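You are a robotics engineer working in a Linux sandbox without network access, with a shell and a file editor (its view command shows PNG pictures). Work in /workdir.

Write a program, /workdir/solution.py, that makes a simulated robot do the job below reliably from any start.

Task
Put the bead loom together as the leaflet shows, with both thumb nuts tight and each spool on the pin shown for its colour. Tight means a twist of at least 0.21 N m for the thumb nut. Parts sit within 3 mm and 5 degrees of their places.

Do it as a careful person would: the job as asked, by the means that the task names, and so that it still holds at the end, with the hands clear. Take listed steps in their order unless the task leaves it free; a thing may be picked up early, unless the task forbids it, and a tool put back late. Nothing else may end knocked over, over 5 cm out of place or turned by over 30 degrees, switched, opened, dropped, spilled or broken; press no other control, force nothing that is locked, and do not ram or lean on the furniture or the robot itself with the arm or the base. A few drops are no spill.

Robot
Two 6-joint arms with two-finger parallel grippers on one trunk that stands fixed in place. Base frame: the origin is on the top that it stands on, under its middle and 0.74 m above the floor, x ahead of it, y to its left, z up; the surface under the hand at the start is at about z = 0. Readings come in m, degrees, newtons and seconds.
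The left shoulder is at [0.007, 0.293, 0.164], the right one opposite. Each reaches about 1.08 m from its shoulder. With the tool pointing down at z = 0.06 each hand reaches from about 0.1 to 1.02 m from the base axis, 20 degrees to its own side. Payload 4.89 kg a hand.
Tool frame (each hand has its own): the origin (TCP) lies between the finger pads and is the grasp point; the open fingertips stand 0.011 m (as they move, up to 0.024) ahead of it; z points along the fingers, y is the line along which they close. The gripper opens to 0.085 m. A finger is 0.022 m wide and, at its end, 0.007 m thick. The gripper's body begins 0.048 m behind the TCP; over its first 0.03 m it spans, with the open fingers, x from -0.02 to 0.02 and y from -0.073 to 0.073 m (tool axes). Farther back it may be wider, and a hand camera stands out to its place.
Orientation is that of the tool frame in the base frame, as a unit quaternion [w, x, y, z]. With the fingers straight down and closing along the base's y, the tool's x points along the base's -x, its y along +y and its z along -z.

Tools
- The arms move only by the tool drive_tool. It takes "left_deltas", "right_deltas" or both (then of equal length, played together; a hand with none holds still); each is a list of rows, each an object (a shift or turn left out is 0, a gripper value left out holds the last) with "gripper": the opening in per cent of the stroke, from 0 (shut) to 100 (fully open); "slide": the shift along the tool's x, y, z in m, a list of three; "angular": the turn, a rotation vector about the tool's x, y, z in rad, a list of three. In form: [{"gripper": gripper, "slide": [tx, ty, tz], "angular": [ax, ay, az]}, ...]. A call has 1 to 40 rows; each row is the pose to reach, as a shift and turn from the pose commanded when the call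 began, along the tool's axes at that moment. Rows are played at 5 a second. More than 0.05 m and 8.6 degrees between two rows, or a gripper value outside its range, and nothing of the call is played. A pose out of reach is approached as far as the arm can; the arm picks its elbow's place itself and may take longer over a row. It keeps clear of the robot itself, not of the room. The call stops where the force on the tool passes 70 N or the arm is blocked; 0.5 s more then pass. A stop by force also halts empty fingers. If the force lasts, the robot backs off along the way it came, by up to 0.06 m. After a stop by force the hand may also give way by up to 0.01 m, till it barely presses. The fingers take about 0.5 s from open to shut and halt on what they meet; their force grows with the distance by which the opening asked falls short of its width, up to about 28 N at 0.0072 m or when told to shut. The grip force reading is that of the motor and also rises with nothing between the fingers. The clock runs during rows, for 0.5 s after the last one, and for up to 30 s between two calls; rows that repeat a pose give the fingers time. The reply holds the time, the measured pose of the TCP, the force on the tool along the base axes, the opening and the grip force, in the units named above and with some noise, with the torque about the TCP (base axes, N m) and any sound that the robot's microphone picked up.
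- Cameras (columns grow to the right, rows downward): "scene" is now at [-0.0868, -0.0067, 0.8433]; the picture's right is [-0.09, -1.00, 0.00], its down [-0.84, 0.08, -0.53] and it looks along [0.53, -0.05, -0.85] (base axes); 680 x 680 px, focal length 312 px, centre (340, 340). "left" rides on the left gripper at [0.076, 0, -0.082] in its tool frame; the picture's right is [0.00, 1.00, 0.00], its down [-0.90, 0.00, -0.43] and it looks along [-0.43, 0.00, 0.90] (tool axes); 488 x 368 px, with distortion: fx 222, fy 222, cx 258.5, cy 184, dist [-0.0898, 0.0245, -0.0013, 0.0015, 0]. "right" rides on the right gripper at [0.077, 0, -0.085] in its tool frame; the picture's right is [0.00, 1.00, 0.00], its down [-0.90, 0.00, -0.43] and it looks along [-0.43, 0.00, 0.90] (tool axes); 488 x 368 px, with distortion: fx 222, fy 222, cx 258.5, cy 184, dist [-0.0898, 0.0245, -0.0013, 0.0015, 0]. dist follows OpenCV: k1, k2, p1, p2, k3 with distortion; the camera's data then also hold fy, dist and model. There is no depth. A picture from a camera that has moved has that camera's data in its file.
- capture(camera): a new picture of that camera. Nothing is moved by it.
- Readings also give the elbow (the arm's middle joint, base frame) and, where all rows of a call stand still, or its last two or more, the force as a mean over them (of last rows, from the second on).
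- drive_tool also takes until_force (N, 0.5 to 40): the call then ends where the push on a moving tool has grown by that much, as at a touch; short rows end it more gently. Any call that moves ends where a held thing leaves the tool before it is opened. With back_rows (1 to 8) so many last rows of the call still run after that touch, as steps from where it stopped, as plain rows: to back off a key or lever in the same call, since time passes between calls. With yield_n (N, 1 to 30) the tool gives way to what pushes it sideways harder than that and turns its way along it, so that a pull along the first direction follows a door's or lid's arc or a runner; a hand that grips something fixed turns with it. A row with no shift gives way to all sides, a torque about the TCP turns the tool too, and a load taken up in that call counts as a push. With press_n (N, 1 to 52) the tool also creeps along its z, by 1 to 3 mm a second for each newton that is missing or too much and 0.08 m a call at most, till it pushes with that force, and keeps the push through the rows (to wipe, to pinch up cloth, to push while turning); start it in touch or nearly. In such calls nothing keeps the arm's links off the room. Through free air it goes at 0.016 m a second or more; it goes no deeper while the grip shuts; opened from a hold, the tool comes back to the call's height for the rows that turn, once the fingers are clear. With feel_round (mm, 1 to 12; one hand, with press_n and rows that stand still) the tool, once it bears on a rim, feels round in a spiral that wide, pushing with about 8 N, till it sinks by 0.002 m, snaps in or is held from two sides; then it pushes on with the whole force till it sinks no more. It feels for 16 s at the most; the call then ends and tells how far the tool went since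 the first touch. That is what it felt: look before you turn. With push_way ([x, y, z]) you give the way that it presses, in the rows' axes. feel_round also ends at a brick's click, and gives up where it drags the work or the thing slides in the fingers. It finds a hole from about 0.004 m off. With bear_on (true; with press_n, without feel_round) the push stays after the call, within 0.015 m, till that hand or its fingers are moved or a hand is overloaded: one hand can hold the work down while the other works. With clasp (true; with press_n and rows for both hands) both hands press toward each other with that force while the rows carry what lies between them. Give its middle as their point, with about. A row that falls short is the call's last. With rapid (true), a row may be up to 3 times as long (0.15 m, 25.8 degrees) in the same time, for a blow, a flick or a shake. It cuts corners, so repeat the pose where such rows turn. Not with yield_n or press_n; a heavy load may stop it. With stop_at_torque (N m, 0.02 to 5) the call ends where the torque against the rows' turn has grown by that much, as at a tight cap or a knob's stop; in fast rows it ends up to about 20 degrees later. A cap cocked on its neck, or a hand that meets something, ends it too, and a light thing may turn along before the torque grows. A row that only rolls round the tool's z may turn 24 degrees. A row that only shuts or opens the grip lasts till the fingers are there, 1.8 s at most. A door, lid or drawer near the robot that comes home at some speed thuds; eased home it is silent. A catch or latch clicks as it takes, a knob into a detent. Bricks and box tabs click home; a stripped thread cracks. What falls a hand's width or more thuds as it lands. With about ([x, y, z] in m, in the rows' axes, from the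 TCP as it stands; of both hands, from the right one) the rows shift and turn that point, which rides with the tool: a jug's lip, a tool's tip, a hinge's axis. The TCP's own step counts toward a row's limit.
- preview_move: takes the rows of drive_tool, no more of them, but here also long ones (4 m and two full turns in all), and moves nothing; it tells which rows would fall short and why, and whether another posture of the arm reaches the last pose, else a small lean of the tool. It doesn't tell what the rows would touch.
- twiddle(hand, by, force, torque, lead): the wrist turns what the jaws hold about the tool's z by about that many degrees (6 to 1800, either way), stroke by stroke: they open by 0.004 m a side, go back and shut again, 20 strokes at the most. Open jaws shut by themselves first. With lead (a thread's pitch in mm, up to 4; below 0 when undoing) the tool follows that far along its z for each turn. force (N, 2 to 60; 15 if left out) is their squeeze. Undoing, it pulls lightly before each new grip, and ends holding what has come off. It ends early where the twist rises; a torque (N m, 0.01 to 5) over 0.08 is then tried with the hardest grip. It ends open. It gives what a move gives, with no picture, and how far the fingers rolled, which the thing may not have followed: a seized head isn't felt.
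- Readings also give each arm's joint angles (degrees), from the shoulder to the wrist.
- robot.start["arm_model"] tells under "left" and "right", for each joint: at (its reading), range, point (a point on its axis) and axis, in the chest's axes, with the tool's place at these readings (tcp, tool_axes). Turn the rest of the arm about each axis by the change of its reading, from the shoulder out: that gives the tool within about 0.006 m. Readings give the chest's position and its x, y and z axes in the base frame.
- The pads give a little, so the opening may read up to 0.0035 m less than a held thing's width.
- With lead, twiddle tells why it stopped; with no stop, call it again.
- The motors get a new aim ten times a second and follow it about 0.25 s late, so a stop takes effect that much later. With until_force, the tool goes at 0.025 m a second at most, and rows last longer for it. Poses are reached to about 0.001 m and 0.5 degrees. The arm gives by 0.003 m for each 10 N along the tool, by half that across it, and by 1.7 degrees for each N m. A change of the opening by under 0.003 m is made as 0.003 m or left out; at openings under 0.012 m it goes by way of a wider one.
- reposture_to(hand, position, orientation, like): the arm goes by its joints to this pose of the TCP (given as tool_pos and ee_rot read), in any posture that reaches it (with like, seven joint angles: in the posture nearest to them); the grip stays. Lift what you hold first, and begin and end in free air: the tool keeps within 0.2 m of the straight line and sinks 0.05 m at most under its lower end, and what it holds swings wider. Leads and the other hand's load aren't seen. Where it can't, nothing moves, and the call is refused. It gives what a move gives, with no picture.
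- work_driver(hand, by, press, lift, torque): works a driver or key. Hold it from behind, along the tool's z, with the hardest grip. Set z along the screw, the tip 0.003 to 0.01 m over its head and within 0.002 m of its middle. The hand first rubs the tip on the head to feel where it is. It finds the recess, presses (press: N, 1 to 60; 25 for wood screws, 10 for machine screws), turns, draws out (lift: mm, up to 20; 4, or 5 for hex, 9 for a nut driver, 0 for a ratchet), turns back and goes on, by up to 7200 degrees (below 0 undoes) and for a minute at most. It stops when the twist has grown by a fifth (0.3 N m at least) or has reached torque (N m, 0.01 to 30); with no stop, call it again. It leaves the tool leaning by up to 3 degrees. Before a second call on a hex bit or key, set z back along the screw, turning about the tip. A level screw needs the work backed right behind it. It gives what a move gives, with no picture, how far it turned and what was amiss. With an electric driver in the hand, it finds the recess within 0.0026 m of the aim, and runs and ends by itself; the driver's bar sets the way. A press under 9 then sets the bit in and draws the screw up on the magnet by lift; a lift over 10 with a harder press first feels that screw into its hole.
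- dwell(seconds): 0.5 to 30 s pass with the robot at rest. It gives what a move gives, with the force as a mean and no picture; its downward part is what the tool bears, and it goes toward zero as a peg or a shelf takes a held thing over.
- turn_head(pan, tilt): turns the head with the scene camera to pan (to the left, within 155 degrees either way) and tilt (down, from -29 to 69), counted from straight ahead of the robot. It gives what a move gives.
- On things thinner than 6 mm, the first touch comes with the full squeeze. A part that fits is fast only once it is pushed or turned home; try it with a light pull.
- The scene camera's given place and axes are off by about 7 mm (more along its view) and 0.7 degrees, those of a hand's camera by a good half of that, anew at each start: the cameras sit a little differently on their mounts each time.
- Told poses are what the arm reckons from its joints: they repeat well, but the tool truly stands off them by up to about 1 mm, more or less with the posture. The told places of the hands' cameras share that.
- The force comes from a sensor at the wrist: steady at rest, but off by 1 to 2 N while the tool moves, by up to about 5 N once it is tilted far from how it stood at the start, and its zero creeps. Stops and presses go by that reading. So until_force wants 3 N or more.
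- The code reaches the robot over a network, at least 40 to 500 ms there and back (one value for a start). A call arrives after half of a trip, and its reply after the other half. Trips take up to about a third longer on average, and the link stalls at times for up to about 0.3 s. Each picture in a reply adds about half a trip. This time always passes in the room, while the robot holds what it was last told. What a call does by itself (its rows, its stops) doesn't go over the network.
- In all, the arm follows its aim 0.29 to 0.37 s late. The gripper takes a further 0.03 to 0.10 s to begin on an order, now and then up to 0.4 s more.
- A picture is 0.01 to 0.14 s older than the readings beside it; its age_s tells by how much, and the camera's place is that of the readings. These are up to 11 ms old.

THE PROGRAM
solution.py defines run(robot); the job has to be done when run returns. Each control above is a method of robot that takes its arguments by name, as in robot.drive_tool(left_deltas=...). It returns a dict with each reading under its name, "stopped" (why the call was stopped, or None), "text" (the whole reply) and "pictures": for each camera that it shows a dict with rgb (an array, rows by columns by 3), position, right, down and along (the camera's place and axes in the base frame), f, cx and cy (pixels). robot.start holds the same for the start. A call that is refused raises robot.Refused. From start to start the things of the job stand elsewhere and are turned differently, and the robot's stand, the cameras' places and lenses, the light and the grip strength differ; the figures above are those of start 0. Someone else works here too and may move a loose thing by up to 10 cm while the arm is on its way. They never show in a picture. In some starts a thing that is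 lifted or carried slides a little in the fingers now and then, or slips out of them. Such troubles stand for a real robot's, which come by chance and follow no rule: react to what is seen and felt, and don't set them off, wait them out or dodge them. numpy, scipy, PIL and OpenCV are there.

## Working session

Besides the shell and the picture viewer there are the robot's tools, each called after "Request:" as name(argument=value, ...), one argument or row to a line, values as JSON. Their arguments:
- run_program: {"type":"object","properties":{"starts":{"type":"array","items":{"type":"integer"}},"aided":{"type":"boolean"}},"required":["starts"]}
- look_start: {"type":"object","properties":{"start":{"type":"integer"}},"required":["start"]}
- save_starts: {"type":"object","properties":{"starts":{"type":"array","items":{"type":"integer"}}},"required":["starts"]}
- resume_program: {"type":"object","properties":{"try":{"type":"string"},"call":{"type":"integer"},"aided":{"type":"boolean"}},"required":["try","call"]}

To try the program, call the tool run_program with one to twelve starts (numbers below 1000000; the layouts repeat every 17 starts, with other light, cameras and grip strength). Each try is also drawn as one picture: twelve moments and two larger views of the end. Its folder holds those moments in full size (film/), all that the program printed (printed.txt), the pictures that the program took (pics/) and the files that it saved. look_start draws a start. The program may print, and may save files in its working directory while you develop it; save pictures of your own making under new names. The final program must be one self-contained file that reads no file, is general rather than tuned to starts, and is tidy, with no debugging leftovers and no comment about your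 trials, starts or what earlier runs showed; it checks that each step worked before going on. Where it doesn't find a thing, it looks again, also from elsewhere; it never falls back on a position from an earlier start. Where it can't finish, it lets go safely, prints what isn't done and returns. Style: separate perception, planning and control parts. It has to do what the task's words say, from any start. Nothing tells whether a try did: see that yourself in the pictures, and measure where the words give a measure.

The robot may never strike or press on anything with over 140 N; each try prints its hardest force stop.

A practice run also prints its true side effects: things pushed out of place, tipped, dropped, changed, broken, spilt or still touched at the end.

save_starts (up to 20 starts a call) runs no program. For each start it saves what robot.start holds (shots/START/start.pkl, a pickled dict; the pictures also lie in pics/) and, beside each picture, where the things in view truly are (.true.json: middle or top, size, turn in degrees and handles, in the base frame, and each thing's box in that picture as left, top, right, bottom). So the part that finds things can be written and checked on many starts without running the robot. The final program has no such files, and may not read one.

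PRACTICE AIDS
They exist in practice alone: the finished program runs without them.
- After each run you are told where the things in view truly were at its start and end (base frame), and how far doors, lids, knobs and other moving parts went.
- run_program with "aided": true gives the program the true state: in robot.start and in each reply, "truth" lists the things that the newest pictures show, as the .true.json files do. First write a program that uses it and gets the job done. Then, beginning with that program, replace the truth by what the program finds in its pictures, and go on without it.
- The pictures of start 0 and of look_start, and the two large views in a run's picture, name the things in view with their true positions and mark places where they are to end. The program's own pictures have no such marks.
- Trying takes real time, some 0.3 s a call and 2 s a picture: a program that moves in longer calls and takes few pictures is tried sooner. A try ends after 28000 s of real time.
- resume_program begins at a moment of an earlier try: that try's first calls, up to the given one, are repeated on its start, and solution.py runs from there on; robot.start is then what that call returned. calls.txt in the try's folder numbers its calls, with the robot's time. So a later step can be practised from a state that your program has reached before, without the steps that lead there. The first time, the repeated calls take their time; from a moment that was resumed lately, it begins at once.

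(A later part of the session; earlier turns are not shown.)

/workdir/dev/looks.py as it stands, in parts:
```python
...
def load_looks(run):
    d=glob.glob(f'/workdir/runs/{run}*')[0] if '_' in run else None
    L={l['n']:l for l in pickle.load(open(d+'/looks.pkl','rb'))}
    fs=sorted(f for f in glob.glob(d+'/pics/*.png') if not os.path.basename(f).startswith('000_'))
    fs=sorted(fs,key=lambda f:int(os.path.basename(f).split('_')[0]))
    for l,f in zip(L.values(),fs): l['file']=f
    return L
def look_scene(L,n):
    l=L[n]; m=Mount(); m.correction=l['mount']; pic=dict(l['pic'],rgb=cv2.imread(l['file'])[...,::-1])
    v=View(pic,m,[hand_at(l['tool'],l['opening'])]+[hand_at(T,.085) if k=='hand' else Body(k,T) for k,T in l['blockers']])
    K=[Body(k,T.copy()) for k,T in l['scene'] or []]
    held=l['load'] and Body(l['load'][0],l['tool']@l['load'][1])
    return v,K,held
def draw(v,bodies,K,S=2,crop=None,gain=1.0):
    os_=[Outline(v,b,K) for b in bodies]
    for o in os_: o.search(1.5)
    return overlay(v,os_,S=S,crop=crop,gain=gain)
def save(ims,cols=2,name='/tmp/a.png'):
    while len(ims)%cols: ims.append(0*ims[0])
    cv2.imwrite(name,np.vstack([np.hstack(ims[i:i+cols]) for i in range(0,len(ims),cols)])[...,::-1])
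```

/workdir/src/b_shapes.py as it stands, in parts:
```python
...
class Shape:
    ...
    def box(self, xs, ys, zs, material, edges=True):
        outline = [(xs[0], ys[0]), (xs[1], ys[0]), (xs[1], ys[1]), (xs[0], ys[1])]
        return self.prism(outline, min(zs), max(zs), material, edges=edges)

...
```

Request:
run_program(
  starts=[1,5,0],
  aided=true,
)

```text
start 1: the program ran to its end; ended at 1100 s after 515 calls; force stops 0; side effects: none; picture: runs/012_start1/film.png
truly, at the start (base frame, m): loom bed middle [0.222, -0.025, 0.024], turned -82.0 degrees; end frame middle [0.335, 0.222, 0.044], turned 0.0 degrees; warp roller middle [0.335, 0.314, 0.021], turned -90.0 degrees; spring comb middle [0.335, 0.38, 0.025], turned -90.0 degrees; thread spool middle [0.243, 0.338, 0.027], turned -112.0 degrees; end frame middle [0.335, -0.292, 0.044], turned 0.0 degrees; warp roller middle [0.335, -0.384, 0.021], turned -90.0 degrees; spring comb middle [0.335, -0.45, 0.025], turned -90.0 degrees; thread spool middle [0.25, -0.321, 0.027], turned -50.0 degrees; bead dish middle [0.229, -0.422, 0.019], turned -90.0 degrees; thumb nut middle [0.251, 0.201, 0.017], turned 166.0 degrees; thumb nut middle [0.202, -0.264, 0.017], turned 121.0 degrees; leaflet middle [0.525, -0.035, 0.133], turned -90.0 degrees; parts board middle [0.295, -0.36, 0.009], turned -90.0 degrees; parts board middle [0.295, 0.29, 0.009], turned -90.0 degrees
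truly, at the end (base frame, m): loom bed middle [0.229, -0.026, 0.024], turned -83.0 degrees; end frame middle [0.215, 0.088, 0.053], turned 96.0 degrees; warp roller middle [0.212, 0.119, 0.068], turned -84.0 degrees; spring comb middle [0.214, 0.094, 0.088], turned -84.0 degrees; thread spool middle [0.269, -0.059, 0.036], turned -166.0 degrees; end frame middle [0.243, -0.14, 0.053], turned -84.0 degrees; warp roller middle [0.246, -0.171, 0.068], turned -84.0 degrees; spring comb middle [0.244, -0.147, 0.088], turned 96.0 degrees; thread spool middle [0.26, 0.017, 0.036], turned -10.0 degrees; bead dish middle [0.206, -0.029, 0.028], turned -158.0 degrees; thumb nut middle [0.219, 0.058, 0.036], turned -132.0 degrees; thumb nut middle [0.239, -0.111, 0.036], turned -25.0 degrees; parts board middle [0.295, -0.36, 0.009], turned -90.0 degrees; parts board middle [0.295, 0.29, 0.009], turned -90.0 degrees; leaflet middle [0.525, -0.035, 0.133], turned -90.0 degrees
The loom is put together.

start 5: the program ran to its end; ended at 1552 s after 589 calls; force stops 0; side effects: none; picture: runs/012_start5/film.png
truly, at the start (base frame, m): loom bed middle [0.33, -0.045, 0.024], turned -86.0 degrees; end frame middle [0.445, 0.226, 0.044], turned 56.0 degrees; warp roller middle [0.342, 0.302, 0.021], turned -12.0 degrees; spring comb middle [0.435, 0.38, 0.025], turned -90.0 degrees; thread spool middle [0.476, 0.115, 0.018], turned -26.0 degrees; end frame middle [0.435, -0.292, 0.044], turned 0.0 degrees; warp roller middle [0.435, -0.384, 0.021], turned -90.0 degrees; spring comb middle [0.435, -0.45, 0.025], turned -90.0 degrees; thread spool middle [0.347, -0.356, 0.027], turned 86.0 degrees; bead dish middle [0.329, -0.422, 0.019], turned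 -90.0 degrees; thumb nut middle [0.342, 0.201, 0.017], turned 135.0 degrees; thumb nut middle [0.306, -0.279, 0.017], turned 86.0 degrees; leaflet middle [0.62, -0.035, 0.133], turned -90.0 degrees; parts board middle [0.395, 0.29, 0.009], turned -90.0 degrees; parts board middle [0.395, -0.36, 0.009], turned -90.0 degrees
truly, at the end (base frame, m): loom bed middle [0.34, -0.054, 0.024], turned -89.0 degrees; end frame middle [0.338, 0.06, 0.053], turned 92.0 degrees; warp roller middle [0.336, 0.092, 0.068], turned -88.0 degrees; spring comb middle [0.338, 0.067, 0.088], turned -88.0 degrees; thread spool middle [0.378, -0.091, 0.036], turned -115.0 degrees; end frame middle [0.342, -0.17, 0.053], turned -89.0 degrees; warp roller middle [0.344, -0.201, 0.068], turned -89.0 degrees; spring comb middle [0.342, -0.177, 0.088], turned 91.0 degrees; thread spool middle [0.375, -0.016, 0.036], turned -47.0 degrees; bead dish middle [0.316, -0.054, 0.028], turned -130.0 degrees; thumb nut middle [0.339, 0.031, 0.036], turned -153.0 degrees; thumb nut middle [0.342, -0.139, 0.036], turned -58.0 degrees; parts board middle [0.395, -0.36, 0.009], turned -90.0 degrees; parts board middle [0.395, 0.291, 0.009], turned -90.0 degrees
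The loom is put together.

start 0: the program ran to its end; ended at 2165 s after 1328 calls; force stops 0; side effects: none; picture: runs/012_start0/film.png
truly, at the start (base frame, m): loom bed middle [0.289, -0.037, 0.024], turned -97.0 degrees; end frame middle [0.349, 0.228, 0.044], turned 87.0 degrees; warp roller middle [0.214, 0.333, 0.02], turned 92.0 degrees; spring comb middle [0.335, 0.38, 0.025], turned -90.0 degrees; thread spool middle [0.224, 0.284, 0.027], turned -96.0 degrees; end frame middle [0.335, -0.292, 0.044], turned 0.0 degrees; warp roller middle [0.335, -0.384, 0.021], turned -90.0 degrees; spring comb middle [0.335, -0.45, 0.025], turned -90.0 degrees; thumb nut middle [0.223, 0.205, 0.017], turned 90.0 degrees; thumb nut middle [0.255, -0.29, 0.017], turned 90.0 degrees; leaflet middle [0.52, -0.035, 0.133], turned -90.0 degrees; parts board middle [0.295, -0.36, 0.009], turned -90.0 degrees; leaflet middle [0.519, -0.365, 0.813], turned -90.0 degrees
truly, at the end (base frame, m): loom bed middle [0.292, -0.035, 0.024], turned -97.0 degrees; end frame middle [0.305, 0.079, 0.053], turned 83.0 degrees; warp roller middle [0.308, 0.111, 0.068], turned 83.0 degrees; spring comb middle [0.296, 0.085, 0.07], turned -100.0 degrees; thread spool middle [0.224, 0.284, 0.027], turned -96.0 degrees; end frame middle [0.279, -0.149, 0.053], turned -97.0 degrees; warp roller middle [0.275, -0.181, 0.068], turned 84.0 degrees; spring comb middle [0.279, -0.156, 0.088], turned -97.0 degrees; thread spool middle [0.223, -0.335, 0.027], turned -90.0 degrees; bead dish middle [0.213, -0.393, 0.019], turned -166.0 degrees; thumb nut middle [0.302, 0.049, 0.036], turned 149.0 degrees; thumb nut middle [0.282, -0.12, 0.036], turned -15.0 degrees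; parts board middle [0.295, -0.36, 0.009], turned -90.0 degrees; parts board middle [0.295, 0.29, 0.009], turned -90.0 degrees; leaflet middle [0.52, -0.035, 0.133], turned -90.0 degrees; club t-shirt middle [0.241, 0.739, 0.04], its own corners (two of the hem, then the upper outer ends) [[0.23, 0.775, 0.006], [0.216, 0.751, 0.006], [0.26, 0.667, 0.005], [0.176, 0.842, 0.005]], the middle of its top edge [0.269, 0.796, 0.008], 19% lying open
Not done: left comb, red spool, blue spool, bead dish
```

View /workdir/runs/012_start1/film.png

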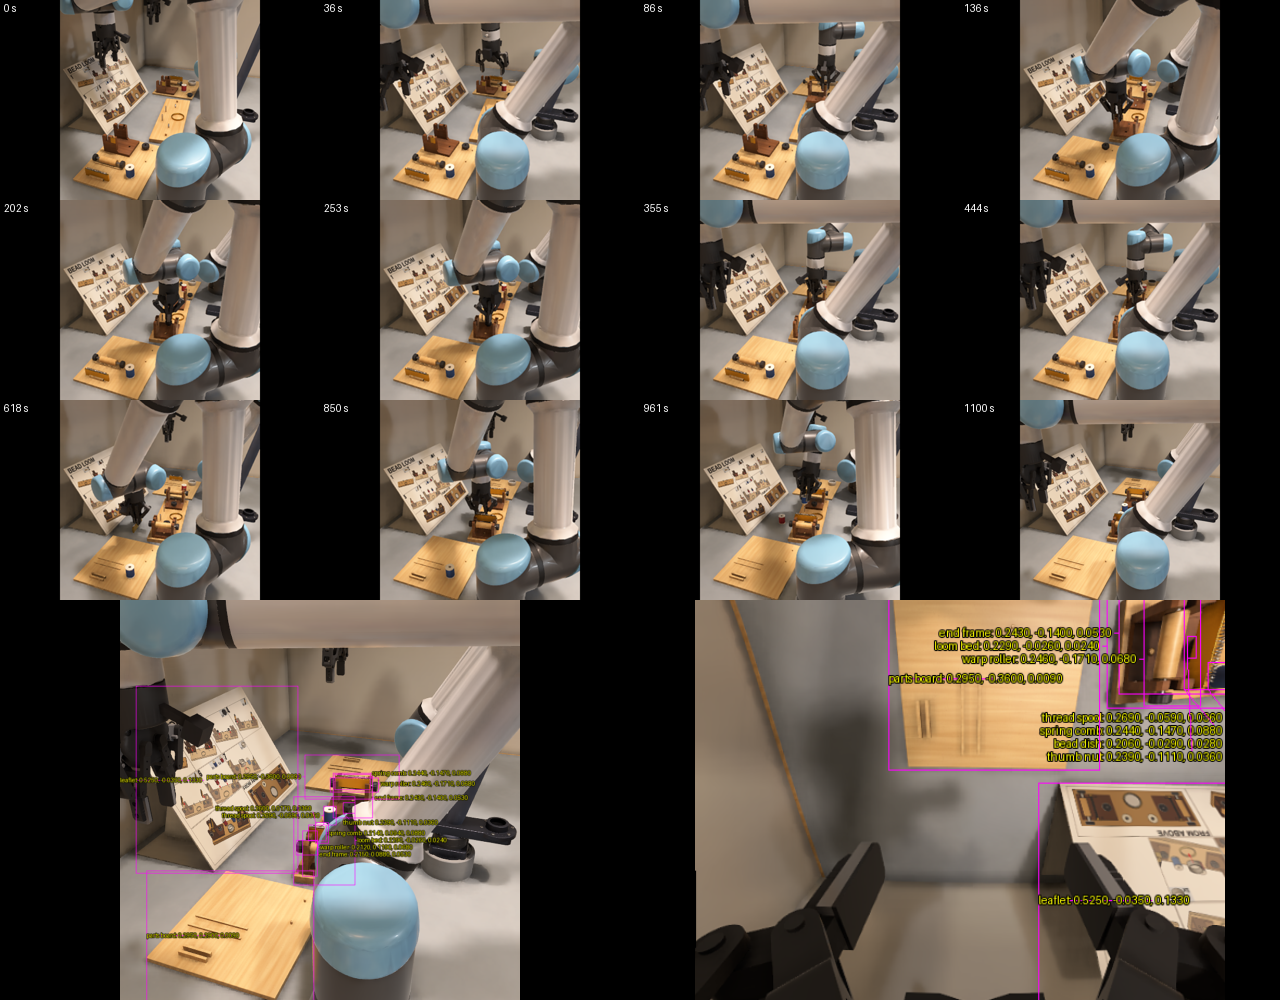

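```bash
cd /workdir; cat > dev/tr.sh <<'E'
#!/bin/bash
# tr.sh run_start [from call] [to call] : condensed trace
awk -v a=${2:-0} -v b=${3:-99999} '($1+0>=a && $1+0<=b) || $1 !~ /^[0-9]+$/' /workdir/runs/$1/trace.txt | grep -v -e "  play " -e " find " -e "  grip " | sed -e 's/TRUE-est/T/; s/  */ /g' | cut -c1-${W:-190}
E
chmod +x dev/tr.sh; grep -e '##' -e MISHAP runs/012_start1/trace.txt | tr -s ' ' | tr '\n' ';'; echo; sed -n '/## spin_down/,/## fill right thumb/p' runs/012_start1/trace.txt | head -60 | tr -s ' ' | cut -c1-170
```

```text
 2 3 ## survey; 39 39 ## fill right end frame; 57 102 ## fill left end frame; 81 148 ## fill left thumb nut; 97 174 ## spin_down;136 278 ## tighten;150 309 ## fill right thumb nut;168 340 ## spin_down;207 447 ## tighten;225 490 ## fill right roller;241 518 ## fill left roller;259 548 ## fill left comb;289 610 MISHAP the left comb does not go in;289 610 ## recover;289 610 ## lay_aside;306 637 ## fill left comb;329 695 ## fill right comb;334 704 MISHAP there is no room to grip the comb that way;334 704 ## recover;334 704 ## fill right comb;341 717 MISHAP the right arm was stopped: fell short;341 717 ## recover;341 717 ## lay_aside;357 740 ## fill right comb;373 769 ## fill red spool;391 807 MISHAP the red did not stay as it was set down;391 807 ## recover;400 817 ## fill red spool;432 912 MISHAP the red spool does not go in;432 912 ## recover;432 912 ## lay_aside;449 937 ## fill blue spool;467 992 ## fill red spool;483 1022 ## fill bead dish;485 1028 MISHAP the left arm was stopped: fell short;485 1028 ## recover;485 1028 ## fill bead dish;504 1083 ## inspect;513 1093 ## stand_clear;
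 97 174 ## spin_down
 99 178 play l 8 {'rapid': True} (212.5,58.4,128.8 y-62.3 t0.2) e [ 0.13 -0.37 0.35] F [0. 0. 0.4] Tz 0.01 op 0.0 
100 179 play l 3 {} (212.8,58.5,79.0 y-62.3 t0.2) e [ 0.43 -0.27 0.55] F [ 0. -0.3 0.6] Tz -0.01 op 0.0 
101 181 play l 13 {'until_force': 3} (212.8,58.6,74.2 y-62.3 t0.2) e [ 0.57 -0.26 -0. ] F [-0.2 0.3 0.8] Tz 0.02 op 0.0 stopped in row..ose now lies on the row's line, as
102 186 play l 17 {'press_n': 5} (212.9,58.3,73.2 y-32.5 t0.2) e [ 0.53 -0.47 0. ] F [-0.3 0.1 4.2] Tz -0.01 op 0.0 
103 187 play l 2 {} (212.9,58.4,75.5 y-32.2 t0.2) e [ 0.53 -0.37 -1.7 ] F [ 0.2 0.2 -0.1] Tz -0.01 op 0.0 
104 191 play l 16 {} (212.9,58.5,74.7 y-61.8 t0.3) e [ 0.53 -0.27 -1.5 ] F [0. 0. 0.4] Tz 0.01 op 0.0 
105 192 play l 9 {'until_force': 3} (212.8,58.3,73.4 y-62.0 t0.3) e [ 0.59 -0.56 -0.23] F [0. 0.1 0.7] Tz 0.01 op 0.0 stopped in row..ose now lies on the row's line, as f
106 197 play l 17 {'press_n': 5} (212.4,58.7,72.6 y-32.3 t0.0) e [ 0.03 -0.07 0. ] F [-0.4 0.2 3.9] Tz 0.03 op 0.0 
107 198 play l 2 {} (212.4,58.8,75.8 y-32.0 t0.0) e [ 0.03 0.03 -0.8 ] F [0.1 0.3 0.1] Tz -0.01 op 0.0 
108 202 play l 16 {} (212.6,58.7,73.9 y-61.8 t0.1) e [ 0.23 -0.07 -1.7 ] F [0.1 0.3 0. ] Tz 0.00 op 0.0 
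109 204 play l 8 {'until_force': 3} (212.5,58.8,72.6 y-62.1 t0.1) e [ 0.22 -0. -0.02] F [0.2 0. 0.3] Tz 0.01 op 0.0 stopped in row..ose now lies on the row's line, as far
110 208 play l 17 {'press_n': 5} (212.4,58.6,71.7 y-32.2 t0.0) e [ 0.03 -0.17 0. ] F [-1.2 0.2 6.1] Tz 0.03 op 0.0 
111 209 play l 2 {} (212.2,58.5,74.4 y-32.2 t0.0) e [-0.17 -0.27 -1.3 ] F [-0.1 -0.1 0.2] Tz -0.01 op 0.0 
112 213 play l 16 {} (212.5,58.7,72.8 y-62.1 t0.1) e [ 0.13 -0.07 -1.9 ] F [-0.2 0. -0.1] Tz 0.02 op 0.0 
113 215 play l 7 {'until_force': 3} (212.2,58.7,71.9 y-62.3 t0.1) e [-0.12 -0.1 -0.08] F [-0.1 0.5 0.7] Tz 0.01 op 0.0 stopped in row..ose now lies on the row's line, as 
114 219 play l 17 {'press_n': 5} (212.5,58.2,71.1 y-32.3 t0.1) e [ 0.13 -0.57 0. ] F [-1.7 -0.3 6. ] Tz 0.01 op 0.0 
115 220 play l 2 {} (212.3,58.3,73.6 y-32.0 t0.1) e [-0.07 -0.47 -1.5 ] F [-0.3 -0.1 -0.3] Tz -0.01 op 0.0 
116 224 play l 16 {} (212.5,58.5,72.2 y-61.8 t0.3) e [ 0.13 -0.27 -1.9 ] F [-0.1 -0.1 -0.3] Tz 0.02 op 0.0 
117 226 play l 6 {'until_force': 3} (212.5,58.6,71.1 y-62.0 t0.3) e [ 0.19 -0.31 -0.13] F [ 0.1 -0.1 0.3] Tz 0.01 op 0.0 stopped in row..ose now lies on the row's line, a
118 230 play l 17 {'press_n': 5} (212.8,58.3,70.2 y-32.5 t0.0) e [ 0.43 -0.47 0. ] F [-0.6 0.6 3.1] Tz 0.02 op 0.0 
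119 232 play l 2 {} (212.8,58.2,73.1 y-32.2 t0.0) e [ 0.43 -0.57 -1.1 ] F [-0.5 -0.1 -0.6] Tz 0.00 op 0.0 
120 236 play l 16 {} (212.7,58.4,72.0 y-62.1 t0.2) e [ 0.33 -0.37 -1.2 ] F [-0.5 0.4 0.1] Tz 0.00 op 0.0 
121 237 play l 6 {'until_force': 3} (212.6,58.3,70.2 y-62.3 t0.1) e [ 0.4 -0.67 -0.04] F [0.1 0. 0.5] Tz -0.02 op 0.0 stopped in row..ose now lies on the row's line, as f
122 242 play l 17 {'press_n': 5} (213.1,58.4,69.6 y-32.5 t0.3) e [ 0.73 -0.37 0. ] F [0. 0.8 3.1] Tz 0.00 op 0.0 
123 243 play l 2 {} (213.0,58.6,72.5 y-32.2 t0.4) e [ 0.63 -0.17 -1.1 ] F [-0.5 0.4 -0.7] Tz -0.01 op 0.0 
124 247 play l 16 {} (212.9,58.6,71.1 y-62.0 t0.4) e [ 0.53 -0.17 -1.5 ] F [ 0. -0.1 -0.2] Tz 0.02 op 0.0 
125 248 play l 5 {'until_force': 3} (212.4,58.2,69.6 y-62.3 t0.2) e [ 0.36 -0.69 -0.03] F [-0.9 -0.3 0.1] Tz 0.00 op 0.0 stopped in row..ose now lies on the row's line, a
126 253 play l 17 {'press_n': 5} (212.7,58.1,68.8 y-32.3 t0.1) e [ 0.33 -0.67 0. ] F [-0.1 0.8 4.4] Tz 0.01 op 0.0 
127 254 play l 2 {} (212.5,58.1,71.2 y-32.0 t0.1) e [ 0.13 -0.67 -1.6 ] F [-0.2 -0.2 0.1] Tz -0.01 op 0.0 
128 258 play l 16 {} (212.6,58.1,70.8 y-62.0 t0.6) e [ 0.23 -0.67 -1. ] F [-0.3 0.1 -0.7] Tz -0.01 op 0.0 
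129 259 play l 5 {'until_force': 3} (212.3,58.4,68.9 y-62.3 t0.3) e [ 0.07 -0.81 -0.11] F [-0.1 0. 0.3] Tz 0.00 op 0.0 stopped in row..ose now lies on the row's line, as 
130 264 play l 17 {'press_n': 5} (213.2,57.7,68.1 y-32.5 t0.2) e [ 0.83 -1.07 0. ] F [0. 1.3 3.7] Tz 0.02 op 0.0 
131 265 play l 2 {} (213.0,57.8,71.0 y-32.3 t0.1) e [ 0.63 -0.97 -1.1 ] F [ 0. 0.1 -0.4] Tz -0.02 op 0.0 
132 269 play l 16 {} (213.0,57.8,69.5 y-62.1 t0.4) e [ 0.63 -0.97 -1.6 ] F [-0.2 0.1 -0.1] Tz -0.01 op 0.0 
133 271 play l 4 {'until_force': 3} (212.8,59.0,68.3 y-62.1 t0.2) e [ 0.92 -0.55 -0.36] F [0. 0. 0.2] Tz 0.00 op 0.0 stopped in row..ose now lies on the row's line, as fa
134 275 play l 17 {'press_n': 5} (213.1,57.7,68.2 y-32.2 t0.2) e [ 0.73 -1.07 0. ] F [0.1 0. 5.6] Tz 0.02 op 0.0 
135 276 play l 2 {} (213.2,57.9,70.1 y-32.2 t0.3) e [ 0.83 -0.87 -2.1 ] F [-0.6 0.2 -0.2] Tz -0.02 op 0.0 
136 278 play l 3 {} (212.9,58.0,125.4 y-32.2 t0.3) e [ 0.53 -0.77 -1.8 ] F [-0.4 -0.4 -0.2] Tz -0.02 op 0.0 
136 278 ## tighten
138 284 play l 28 {'rapid': True} (213.0,57.8,116.6 y-172.5 t0.2) e [ 0.63 -0.97 -1.56] F [-0.7 0.3 0. ] Tz -0.01 op 36.7 
139 286 play l 3 {} (213.2,57.7,76.9 y-172.5 t0.2) e [ 0.83 -1.07 -1.26] F [-0.4 0. 0.3] Tz -0.01 op 36.7 
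140 288 play l 7 {'until_force': 5} (212.7,58.9,57.6 y-172.5 t0.2) e [ 1.15 -0.94 -1.82] F [-0.7 -0.3 0.3] Tz 0.01 op 36.7 
141 290 play l 4 {} (212.8,57.7,56.5 y-156.3 t0.2) e [ 0.43 -1.07 -1.66] F [-0.3 0.4 0.5] Tz 0.00 op 36.7 
142 291 grip 0 -> 27.5 F [-0.7 1.2 1.1] 32.8
143 299 play l 37 {'press_n': 12, 'stop_at_torque': 0.33} (212.8,58.2,55.9 y-176.6 t0.4) e [ 0.43 -0.57 0. ] F [-0.7 1.1 0.3] Tz -0.02 op 27.2 stopped in row..the amount 
144 300 grip 37 -> 37.1 F [-0.7 0.3 0. ] 0.1
145 302 play l 4 {} (212.7,58.1,58.2 y-156.3 t0.3) e [ 0.33 -0.67 0.04] F [-0.8 0.4 -0.1] Tz -0.01 op 37.1 
146 303 grip 0 -> 27.9 F [-0.5 0.3 0.6] 32.3
147 305 play l 37 {'press_n': 12, 'stop_at_torque': 0.33} (212.5,58.1,58.3 y-157.2 t0.3) e [ 0.13 -0.67 0. ] F [-0.4 -0.4 0.1] Tz -0.25 op 27.9 stopped in row..the amount
148 306 grip 37 -> 36.7 F [-0.4 0.3 0.3] 0.0
149 308 play l 4 {} (212.5,58.1,58.2 y-172.1 t0.4) e [ 0.13 -0.67 0.04] F [-0.6 -0.1 -0.2] Tz -0.01 op 36.7 
150 309 play l 3 {} (212.4,58.0,118.4 y-172.1 t0.4) e [ 0.03 -0.77 0.24] F [-0.5 0.1 -0.1] Tz -0.02 op 36.7 
150 309 ## fill right thumb nut
168 340 ## spin_down
170 347 play r 28 {'rapid': True} (237.2,-109.8,128.5 y23.3 t0.3) e [ 0.16 0.03 -0.63] F [ 0.2 -0.2 0.5] Tz 0.00 op 0.0 
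171 348 play r 3 {} (237.3,-109.4,79.0 y23.3 t0.3) e [ 0.26 0.43 -0.13] F [0.4 0.3 0.4] Tz 0.02 op 0.0 
172 350 play r 12 {'until_force': 3} (237.5,-109.6,73.8 y23.3 t0.2) e [0.58 0.42 0.01] F [0.5 0.1 0.8] Tz 0.01 op 0.0 stopped in row..ose now lies on the row's line, as f
173 355 play r 17 {'press_n': 5} (237.4,-109.1,73.2 y53.1 t0.3) e [0.36 0.73 0. ] F [0.1 0.5 3.1] Tz 0.03 op 0.0 
174 356 play r 2 {} (237.0,-109.1,75.2 y53.4 t0.3) e [-0.04 0.73 -2. ] F [0.8 0.7 0.7] Tz 0.00 op 0.0 
```

```bash
cd /workdir; grep -h SOUND runs/012_*/trace.txt | head; W=200 dev/tr.sh 012_start1 225 433 | grep -v -e "settle"
```

```text
225 490 ## fill right roller
225 490 plan roller (335.6,-385.4,20.5 y-89.9 t0.0) -> (245.4,-171.0,68.8 y-82.2 t0.1) cost 0.0 g0.0 take (335.6,-385.4,38.8 y-179.9 t0.0) put (245.4,-170.9,87.1 y-172.2 t0.1) op 38/38 0.1s
235 506 track True ['0.86/120', '1.00/30', '0.86/109'] bed [-0.16 1.81 -0.01|-0.0 -0.0 0.5] seat [0.05 2.68 0.13|-0.0 0.1 -0.0] T [-0.1 -0. -0.4] yaw -82.0 tilt 0
235 506 sight roller 0.82/154 load [-1.03 -0.57 -1.45|0.7 -0.1 -0.0] T [-0.7 0.3 -0.7] yaw -82.0 tilt 8
238 515 lower roller True off [-2. 0.02] at [-0.06 1.19 0.75]
241 518 track True ['0.79/122', '1.00/31', '0.87/219'] bed [-0.71 0.01 0.09|-0.0 -0.0 -0.1] seat [-0.87 -0.04 0.12|0.0 0.0 0.0] T [-0. 0.3 -0.5] yaw -82.0 tilt 0
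241 518 ## fill left roller
241 518 plan roller (335.9,314.2,20.3 y89.8 t0.0) -> (206.0,121.3,68.5 y98.2 t0.1) cost 0.0 g0.0 take (335.9,314.2,38.6 y179.8 t0.0) put (206.0,121.3,86.7 y-171.8 t0.1) op 38/38 0.0s
253 536 track True ['0.58/133', '0.81/140', '0.83/71'] bed [0.52 -0.23 -0.28|-0.0 0.0 -0.2] seat [-0.78 -0.46 -0.30|0.1 -0.1 -0.3] T [ 0.1 0.8 -0.2] yaw -82.0 tilt 0
253 536 sight roller 0.77/144 load [-0.72 0.17 -0.84|0.5 -0.1 -0.0] T [-1.5 0.7 -0.1] yaw -81.0 tilt 6
256 545 lower roller True off [-0.06 2. ] at [-0.98 1.48 -0.32]
259 548 track True ['0.60/148', '0.83/222', '0.90/71'] bed [-1.14 -0.10 -0.14|-0.0 0.0 0.2] seat [1.18 0.55 -0.08|-0.0 0.0 0.0] T [-0.6 0.7 -0.1] yaw -82.0 tilt 0
259 548 ## fill left comb
259 548 plan comb (335.8,380.2,8.8 y90.1 t0.0) -> (209.2,97.1,72.1 y98.2 t0.1) cost 0.0 g0.0 take (335.8,380.2,46.3 y-179.9 t0.0) put (209.2,97.1,109.6 y-171.8 t0.1) op 22/22 0.0s
269 565 track True ['0.53/140', '0.81/184', '0.99/101'] bed [-0.00 0.68 -0.25|-0.0 0.0 0.2] seat [-0.09 -0.32 -0.28|0.1 -0.0 -0.3] T [-1.3 0.6 0.2] yaw -82.0 tilt 0
269 565 sight comb 0.44/80 load [-1.34 6.39 5.07|6.4 0.5 -0.0] T [ 2. 2.2 -5.6] yaw -82.0 tilt 0
272 571 lower comb False off [-0.74 1.86] at [-1.72 1.5 16.1 ]
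273 577 FEEL it sank and bears again, or is held from two sides; the comm ['the left tool went since the first touch: [-0.0017, -0.0012, -0.0079]']
273 577 felt at [-3.62 0.3 8.1 ] F [ 0. -0.6 1.2] op 6.1
274 577 track True ['0.69/128', '0.78/186', '0.93/71'] bed [-1.13 0.26 0.04|-0.0 -0.0 -0.4] seat [1.24 -0.99 0.18|-0.0 0.1 -0.2] T [-1.4 1.5 0.1] yaw -82.0 tilt 0
274 577 sight comb 0.57/60 load [-0.13 -0.19 0.21|-0.0 -0.0 0.0] T [ 2.4 1.7 -4.9] yaw -82.0 tilt 5
276 579 track True ['0.54/139', '0.76/200', '0.99/92'] bed [-0.09 0.09 -0.03|-0.0 -0.0 0.2] seat [0.07 0.25 -0.02|0.0 -0.0 0.1] T [-1.5 1.4 0.1] yaw -82.0 tilt 0
276 579 sight comb 0.43/83 load [0.09 0.18 -0.03|0.0 0.0 -0.0] T [ 2.5 1.5 -4.5] yaw -82.0 tilt 5
279 585 lower comb False off [ 0. -0.] at [ 0.16 0.04 16.01]
280 592 FEEL it sank and bears again, or is held from two sides; the comm ['the left tool went since the first touch: [-0.0014, -0.0027, -0.0077]']
280 592 felt at [-1.54 -2.86 8.61] F [-0.3 -0.6 1.8] op 6.1
281 592 track True ['0.68/128', '0.76/188', '0.97/73'] bed [2.11 1.46 -0.08|-0.0 0.0 -0.5] seat [-2.11 -2.51 -0.12|0.0 0.0 -0.3] T [-1.2 1.2 0.2] yaw -82.0 tilt 0
281 592 sight comb 0.58/60 load [-0.00 0.23 -0.30|0.2 0.0 -0.1] T [ 3. 1.4 -5.1] yaw -82.0 tilt 5
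283 595 track True ['0.55/139', '0.76/201', '0.98/93'] bed [0.17 0.17 0.01|-0.0 0.0 0.1] seat [-0.19 0.09 0.06|-0.0 -0.0 0.0] T [-1.4 1.4 0.2] yaw -82.0 tilt 0
283 595 sight comb 0.44/84 load [-0.12 0.02 0.16|-0.2 -0.0 -0.0] T [ 3. 1.5 -5.1] yaw -82.0 tilt 6
286 600 lower comb False off [-0. -0.] at [-0.21 -0.46 16.34]
287 608 FEEL it sank and bears again, or is held from two sides; the comm ['the left tool went since the first touch: [-0.0016, -0.0026, -0.0079]']
287 608 felt at [-1.71 -2.96 8.14] F [-0.9 -0.3 0.9] op 6.1
288 608 track True ['0.68/128', '0.79/180', '0.92/73'] bed [1.36 1.18 -0.02|-0.0 0.0 -0.4] seat [-1.37 -2.00 -0.07|0.0 0.0 -0.3] T [-0.8 1.6 0.2] yaw -82.0 tilt 0
288 608 sight comb 0.60/55 load [0.11 0.16 -0.03|0.2 0.0 -0.1] T [ 2.6 2.2 -4.9] yaw -83.0 tilt 5
289 610 MISHAP the left comb does not go in
289 610 ## recover
289 610 ## lay_aside
292 618 sight comb 0.71/79 load [0.57 0.35 -0.11|0.3 0.0 -0.2] T [ 0.3 -4.2 -4.3] yaw -180.0 tilt 7
295 623 lower comb False off [-0. -0.] at [ 0.53 -0.01 3.31]
306 637 ## fill left comb
306 637 plan comb (337.1,87.8,3.3 y0.6 t0.2) -> (214.9,95.6,71.9 y97.0 t0.1) cost 0.1 g0.0 take (337.2,87.8,40.7 y90.6 t0.2) put (215.0,95.6,109.3 y-173.0 t0.1) op 22/22 0.0s
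316 659 track True ['0.83/155', '0.88/174', '0.98/103'] bed [0.52 0.21 -0.08|-0.0 -0.0 0.2] seat [-0.27 -0.03 -0.09|0.0 0.1 0.1] T [-1.2 1.7 0.3] yaw -82.0 tilt 0
316 659 sight comb 0.50/84 load [-1.42 6.98 2.91|7.3 0.2 -0.1] T [ 3.5 2.1 -6.8] yaw -83.0 tilt 0
319 665 lower comb False off [ 2. -0.05] at [ 2.19 -0.25 17.46]
320 682 FEEL ['the left tool went since the first touch: [-0.0006, -0.0011, -0.0003]']
320 682 felt at [ 1.89 -1.45 17.46] F [-1.9 0.1 7. ] op 6.1
321 682 track True ['0.56/133', '0.77/205', '1.00/76'] bed [-0.07 -1.65 0.08|-0.0 -0.0 -0.2] seat [0.08 1.20 0.25|0.0 0.0 -0.1] T [-1.5 0.9 0.2] yaw -83.0 tilt 0
321 682 sight comb 0.63/80 load [0.14 -7.77 -6.19|-5.1 -0.0 -0.1] T [-2.3 1. 0.3] yaw -80.0 tilt 8
323 684 track True ['0.50/140', '0.81/215', '0.98/93'] bed [0.03 -0.31 -0.12|-0.0 0.0 0.0] seat [-0.19 0.35 -0.26|-0.0 -0.1 -0.0] T [-1.2 1. 0.4] yaw -83.0 tilt 0
323 684 sight comb 0.63/85 load [0.16 0.07 0.15|-0.1 -0.0 -0.1] T [-1.6 1.1 0. ] yaw -80.0 tilt 8
326 692 lower comb True off [-0. 0.] at [-0.05 -0.54 1.27]
329 695 track True ['0.67/159', '0.81/213', '0.99/118'] bed [-0.11 -0.09 -0.13|-0.0 0.0 0.2] seat [0.06 0.45 -0.09|0.0 -0.0 0.1] T [-1.2 0.9 0.5] yaw -82.0 tilt 0
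329 695 ## fill right comb
329 695 plan comb (335.5,-452.1,9.0 y89.1 t0.0) -> (245.5,-146.7,71.8 y-82.4 t0.1) cost 0.3 g0.0 take (335.5,-452.1,46.4 y-0.9 t0.0) put (245.6,-146.7,109.2 y-172.4 t0.1) op 22/22 0.0s
334 704 MISHAP there is no room to grip the comb that way
334 704 ## recover
334 704 ## fill right comb
334 704 plan comb (336.1,-452.9,8.2 y-90.7 t9.0) -> (245.5,-146.7,71.8 y-82.4 t0.1) cost 1.2 g0.3 take (337.6,-448.4,49.1 y178.4 t10.6) put (239.6,-147.5,112.4 y7.7 t14.9) op 22/22 0.2s
341 717 MISHAP the right arm was stopped: fell short
341 717 ## recover
341 717 ## lay_aside
344 723 sight comb 0.71/48 load [-0.12 -0.23 0.59|-0.2 -0.0 0.1] T [0.5 1.4 1.6] yaw -180.0 tilt 3
346 727 lower comb True off [-0.64 -1.9 ] at [-0.11 -2.06 0.27]
357 740 ## fill right comb
357 740 plan comb (368.8,-186.9,0.3 y-0.1 t0.2) -> (244.5,-144.1,71.8 y-82.8 t0.1) cost 0.1 g0.0 take (368.8,-186.8,37.7 y-90.1 t0.2) put (244.5,-144.0,109.2 y-172.8 t0.1) op 22/22 0.0s
367 758 track True ['0.84/143', '0.92/75', '0.85/166'] bed [4.86 1.02 0.08|0.0 0.0 -0.1] seat [2.04 -0.09 0.33|-0.0 0.1 0.0] T [-0.6 0.2 0.4] yaw -82.0 tilt 0
367 758 sight comb 0.64/49 load [-0.63 -0.51 0.32|-0.1 -0.0 0.2] T [-1.3 0.9 -0.8] yaw 97.0 tilt 1
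370 766 lower comb True off [-1.4 1.43] at [-0.73 0.56 0.41]
373 769 track True ['0.93/147', '0.94/84', '0.85/212'] bed [-1.00 -0.34 0.04|0.0 -0.0 -0.2] seat [-0.85 -0.79 -0.01|0.0 -0.1 -0.3] T [-1.2 0.2 0.4] yaw -83.0 tilt 0
373 769 ## fill red spool
373 769 plan red (250.2,-320.7,27.5 y-0.0 t0.0) -> (259.1,18.0,35.7 y-82.7 t0.1) cost 1.5 g0.0 take (252.4,-318.5,39.0 y-135.0 t15.0) put (257.9,20.9,47.3 y-67.7 t15.0) op 43/43 5.0s
383 791 track True ['0.81/88', '0.62/15', '0.72/106'] bed [0.95 -0.84 0.05|0.0 0.0 -0.1] seat [1.03 -0.76 0.05|0.0 0.0 -0.1] T [-0.4 1.3 0.3] yaw -83.0 tilt 0
383 791 sight red 0.66/68 load [-0.67 -0.80 0.69|-0.2 0.6 -0.0] T [-0.3 -0.3 0.6] yaw 13.0 tilt 0
386 797 lower red False off [1.94 0.48] at [ 2.35 0.25 28.23]
387 804 FEEL it sank and bears again, or is held from two sides; the com ['the right tool went since the first touch: [-0.0012, 0.0, -0.0285]']
387 804 felt at [ 1.15 0.25 -0.07] F [ 0.9 -0.2 0.8] op 26.5
388 804 track True ['0.67/60', '0.65/7', '0.84/59'] bed [0.21 -0.23 -0.03|0.0 0.0 0.0] seat [0.19 -0.26 -0.02|0.0 0.0 0.0] T [0.8 1.5 0.3] yaw -83.0 tilt 0
388 804 sight red 0.61/61 load [-0.48 0.16 0.07|0.1 -0.9 -0.0] T [-0.3 -0.5 0.4] yaw 13.0 tilt 0
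391 807 MISHAP the red did not stay as it was set down
391 807 ## recover
400 817 ## fill red spool
400 817 plan red (258.7,18.3,38.4 y-67.8 t5.1) -> (258.7,16.6,35.7 y-82.7 t0.1) cost 0.1 g0.0 take (258.9,17.2,50.3 y112.2 t5.1) put (258.7,16.7,47.7 y97.3 t0.1) op 43/43 0.1s
412 837 track True ['0.97/102', '0.51/140', '0.50/52'] bed [0.34 0.44 0.07|-0.0 0.0 0.0] seat [0.33 0.43 0.07|-0.0 0.0 0.0] T [-0.2 1.9 0.2] yaw -83.0 tilt 0
412 837 sight red 0.57/82 load [1.11 -0.15 0.35|-0.1 1.8 -0.0] T [-0.8 1. -2. ] yaw 0.0 tilt 1
415 841 lower red False off [-0.6 -1.91] at [-0.97 -2.74 32.45]
416 850 FEEL it sank and bears again, or is held from two sides; the comm ['the left tool went since the first touch: [0.0004, 0.0031, -0.0293]']
416 850 felt at [-0.47 0.26 2.95] F [-0.6 -1. 2.3] op 26.9
417 850 track True ['1.00/68', '0.52/99', '0.67/25'] bed [0.24 -0.31 -0.03|-0.0 0.0 -0.1] seat [0.28 -0.27 -0.03|-0.0 0.0 -0.1] T [0. 2.2 0.3] yaw -83.0 tilt 0
417 850 sight red 0.75/83 load [-0.50 0.02 -0.47|-0.0 0.4 0.0] T [-0.5 0.8 -2.2] yaw 0.0 tilt 3
419 853 track True ['0.96/102', '0.57/157', '0.51/48'] bed [-0.25 0.27 -0.04|0.0 0.0 0.1] seat [-0.29 0.22 -0.03|0.0 0.0 0.1] T [-0.2 1.9 0.3] yaw -83.0 tilt 0
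419 853 sight red 0.63/79 load [-0.15 -0.06 -0.06|-0.1 0.4 -0.0] T [-0.5 0.4 -3. ] yaw 0.0 tilt 3
422 862 lower red False off [ 0. -0.] at [0.02 0.36 3.73]
423 880 FEEL ['the left tool went since the first touch: [0.0, 0.0004, -0.0005]']
423 880 felt at [0.02 0.86 3.03] F [-0.9 -1.1 6.6] op 26.9
424 880 track True ['1.00/67', '0.55/98', '0.71/25'] bed [0.66 -0.56 0.03|-0.0 0.0 0.2] seat [0.55 -0.67 0.04|-0.0 0.0 0.2] T [-0.7 1.6 0.3] yaw -82.0 tilt 0
424 880 sight red 0.73/82 load [-0.09 0.06 -0.02|0.0 1.4 0.0] T [-0.1 -0.3 -2.8] yaw -1.0 tilt 1
426 883 track True ['0.96/101', '0.61/158', '0.47/49'] bed [-0.22 0.10 -0.05|0.0 0.0 0.1] seat [-0.30 0.01 -0.04|0.0 0.0 0.1] T [-0.8 1.4 0.3] yaw -82.0 tilt 0
426 883 sight red 0.65/81 load [-0.04 0.08 -0.10|0.1 0.2 0.0] T [ 0.1 0.2 -3.3] yaw -1.0 tilt 1
429 892 lower red False off [-0. -0.] at [0.23 0.7 3.75]
430 909 FEEL ['the left tool went since the first touch: [0.0002, 0.0004, -0.0003]']
430 909 felt at [0.43 1.1 3.45] F [-2.6 -2.7 3.9] op 26.5
431 909 track True ['0.99/76', '0.62/134', '0.86/21'] bed [0.77 0.01 0.04|-0.0 0.0 0.2] seat [0.65 -0.13 0.05|-0.0 0.0 0.2] T [-0.9 2.2 0.3] yaw -82.0 tilt 0
431 909 sight red 0.71/79 load [-0.12 -0.02 0.14|-0.0 1.0 0.0] T [-0.8 0.8 -3.1] yaw -2.0 tilt 1
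432 912 MISHAP the red spool does not go in
432 912 ## recover
432 912 ## lay_aside
```

```bash
cd /workdir; cat > dev/see.py <<'E'
exec(open('/workdir/dev/looks.py').read())
# see.py run:n ...   believed scene before the fit; env S scale, C columns, B box "x0,y0,x1,y1" in flipped px, K kinds
ims=[]; S=float(os.environ.get('S',1.5)); box=os.environ.get('B'); kinds=os.environ.get('K')
for a in sys.argv[1:]:
    run,n=a.split(':'); L=load_looks(run); v,K,held=look_scene(L,int(n)); K+= [held] if held else []
    im=draw(v,[b for b in K if b.kind!='leaflet' and (not kinds or b.kind in kinds.split(','))],K,S=S,gain=float(os.environ.get('G',1)))
    if box: x0,y0,x1,y1=(int(int(t)*S) for t in box.split(',')); im=im[y0:y1,x0:x1].copy()
    cv2.putText(im,a,(5,15),0,.5,(255,255,0)); ims.append(im)
save(ims,int(os.environ.get('C',2)))
E
S=2.2 B=115,0,345,290 C=3 G=1.3 K=comb,red python3 dev/see.py 012_start1:269 012_start1:316 012_start1:367 012_start1:383 012_start1:391 012_start1:412
```

```text
(no output)
```

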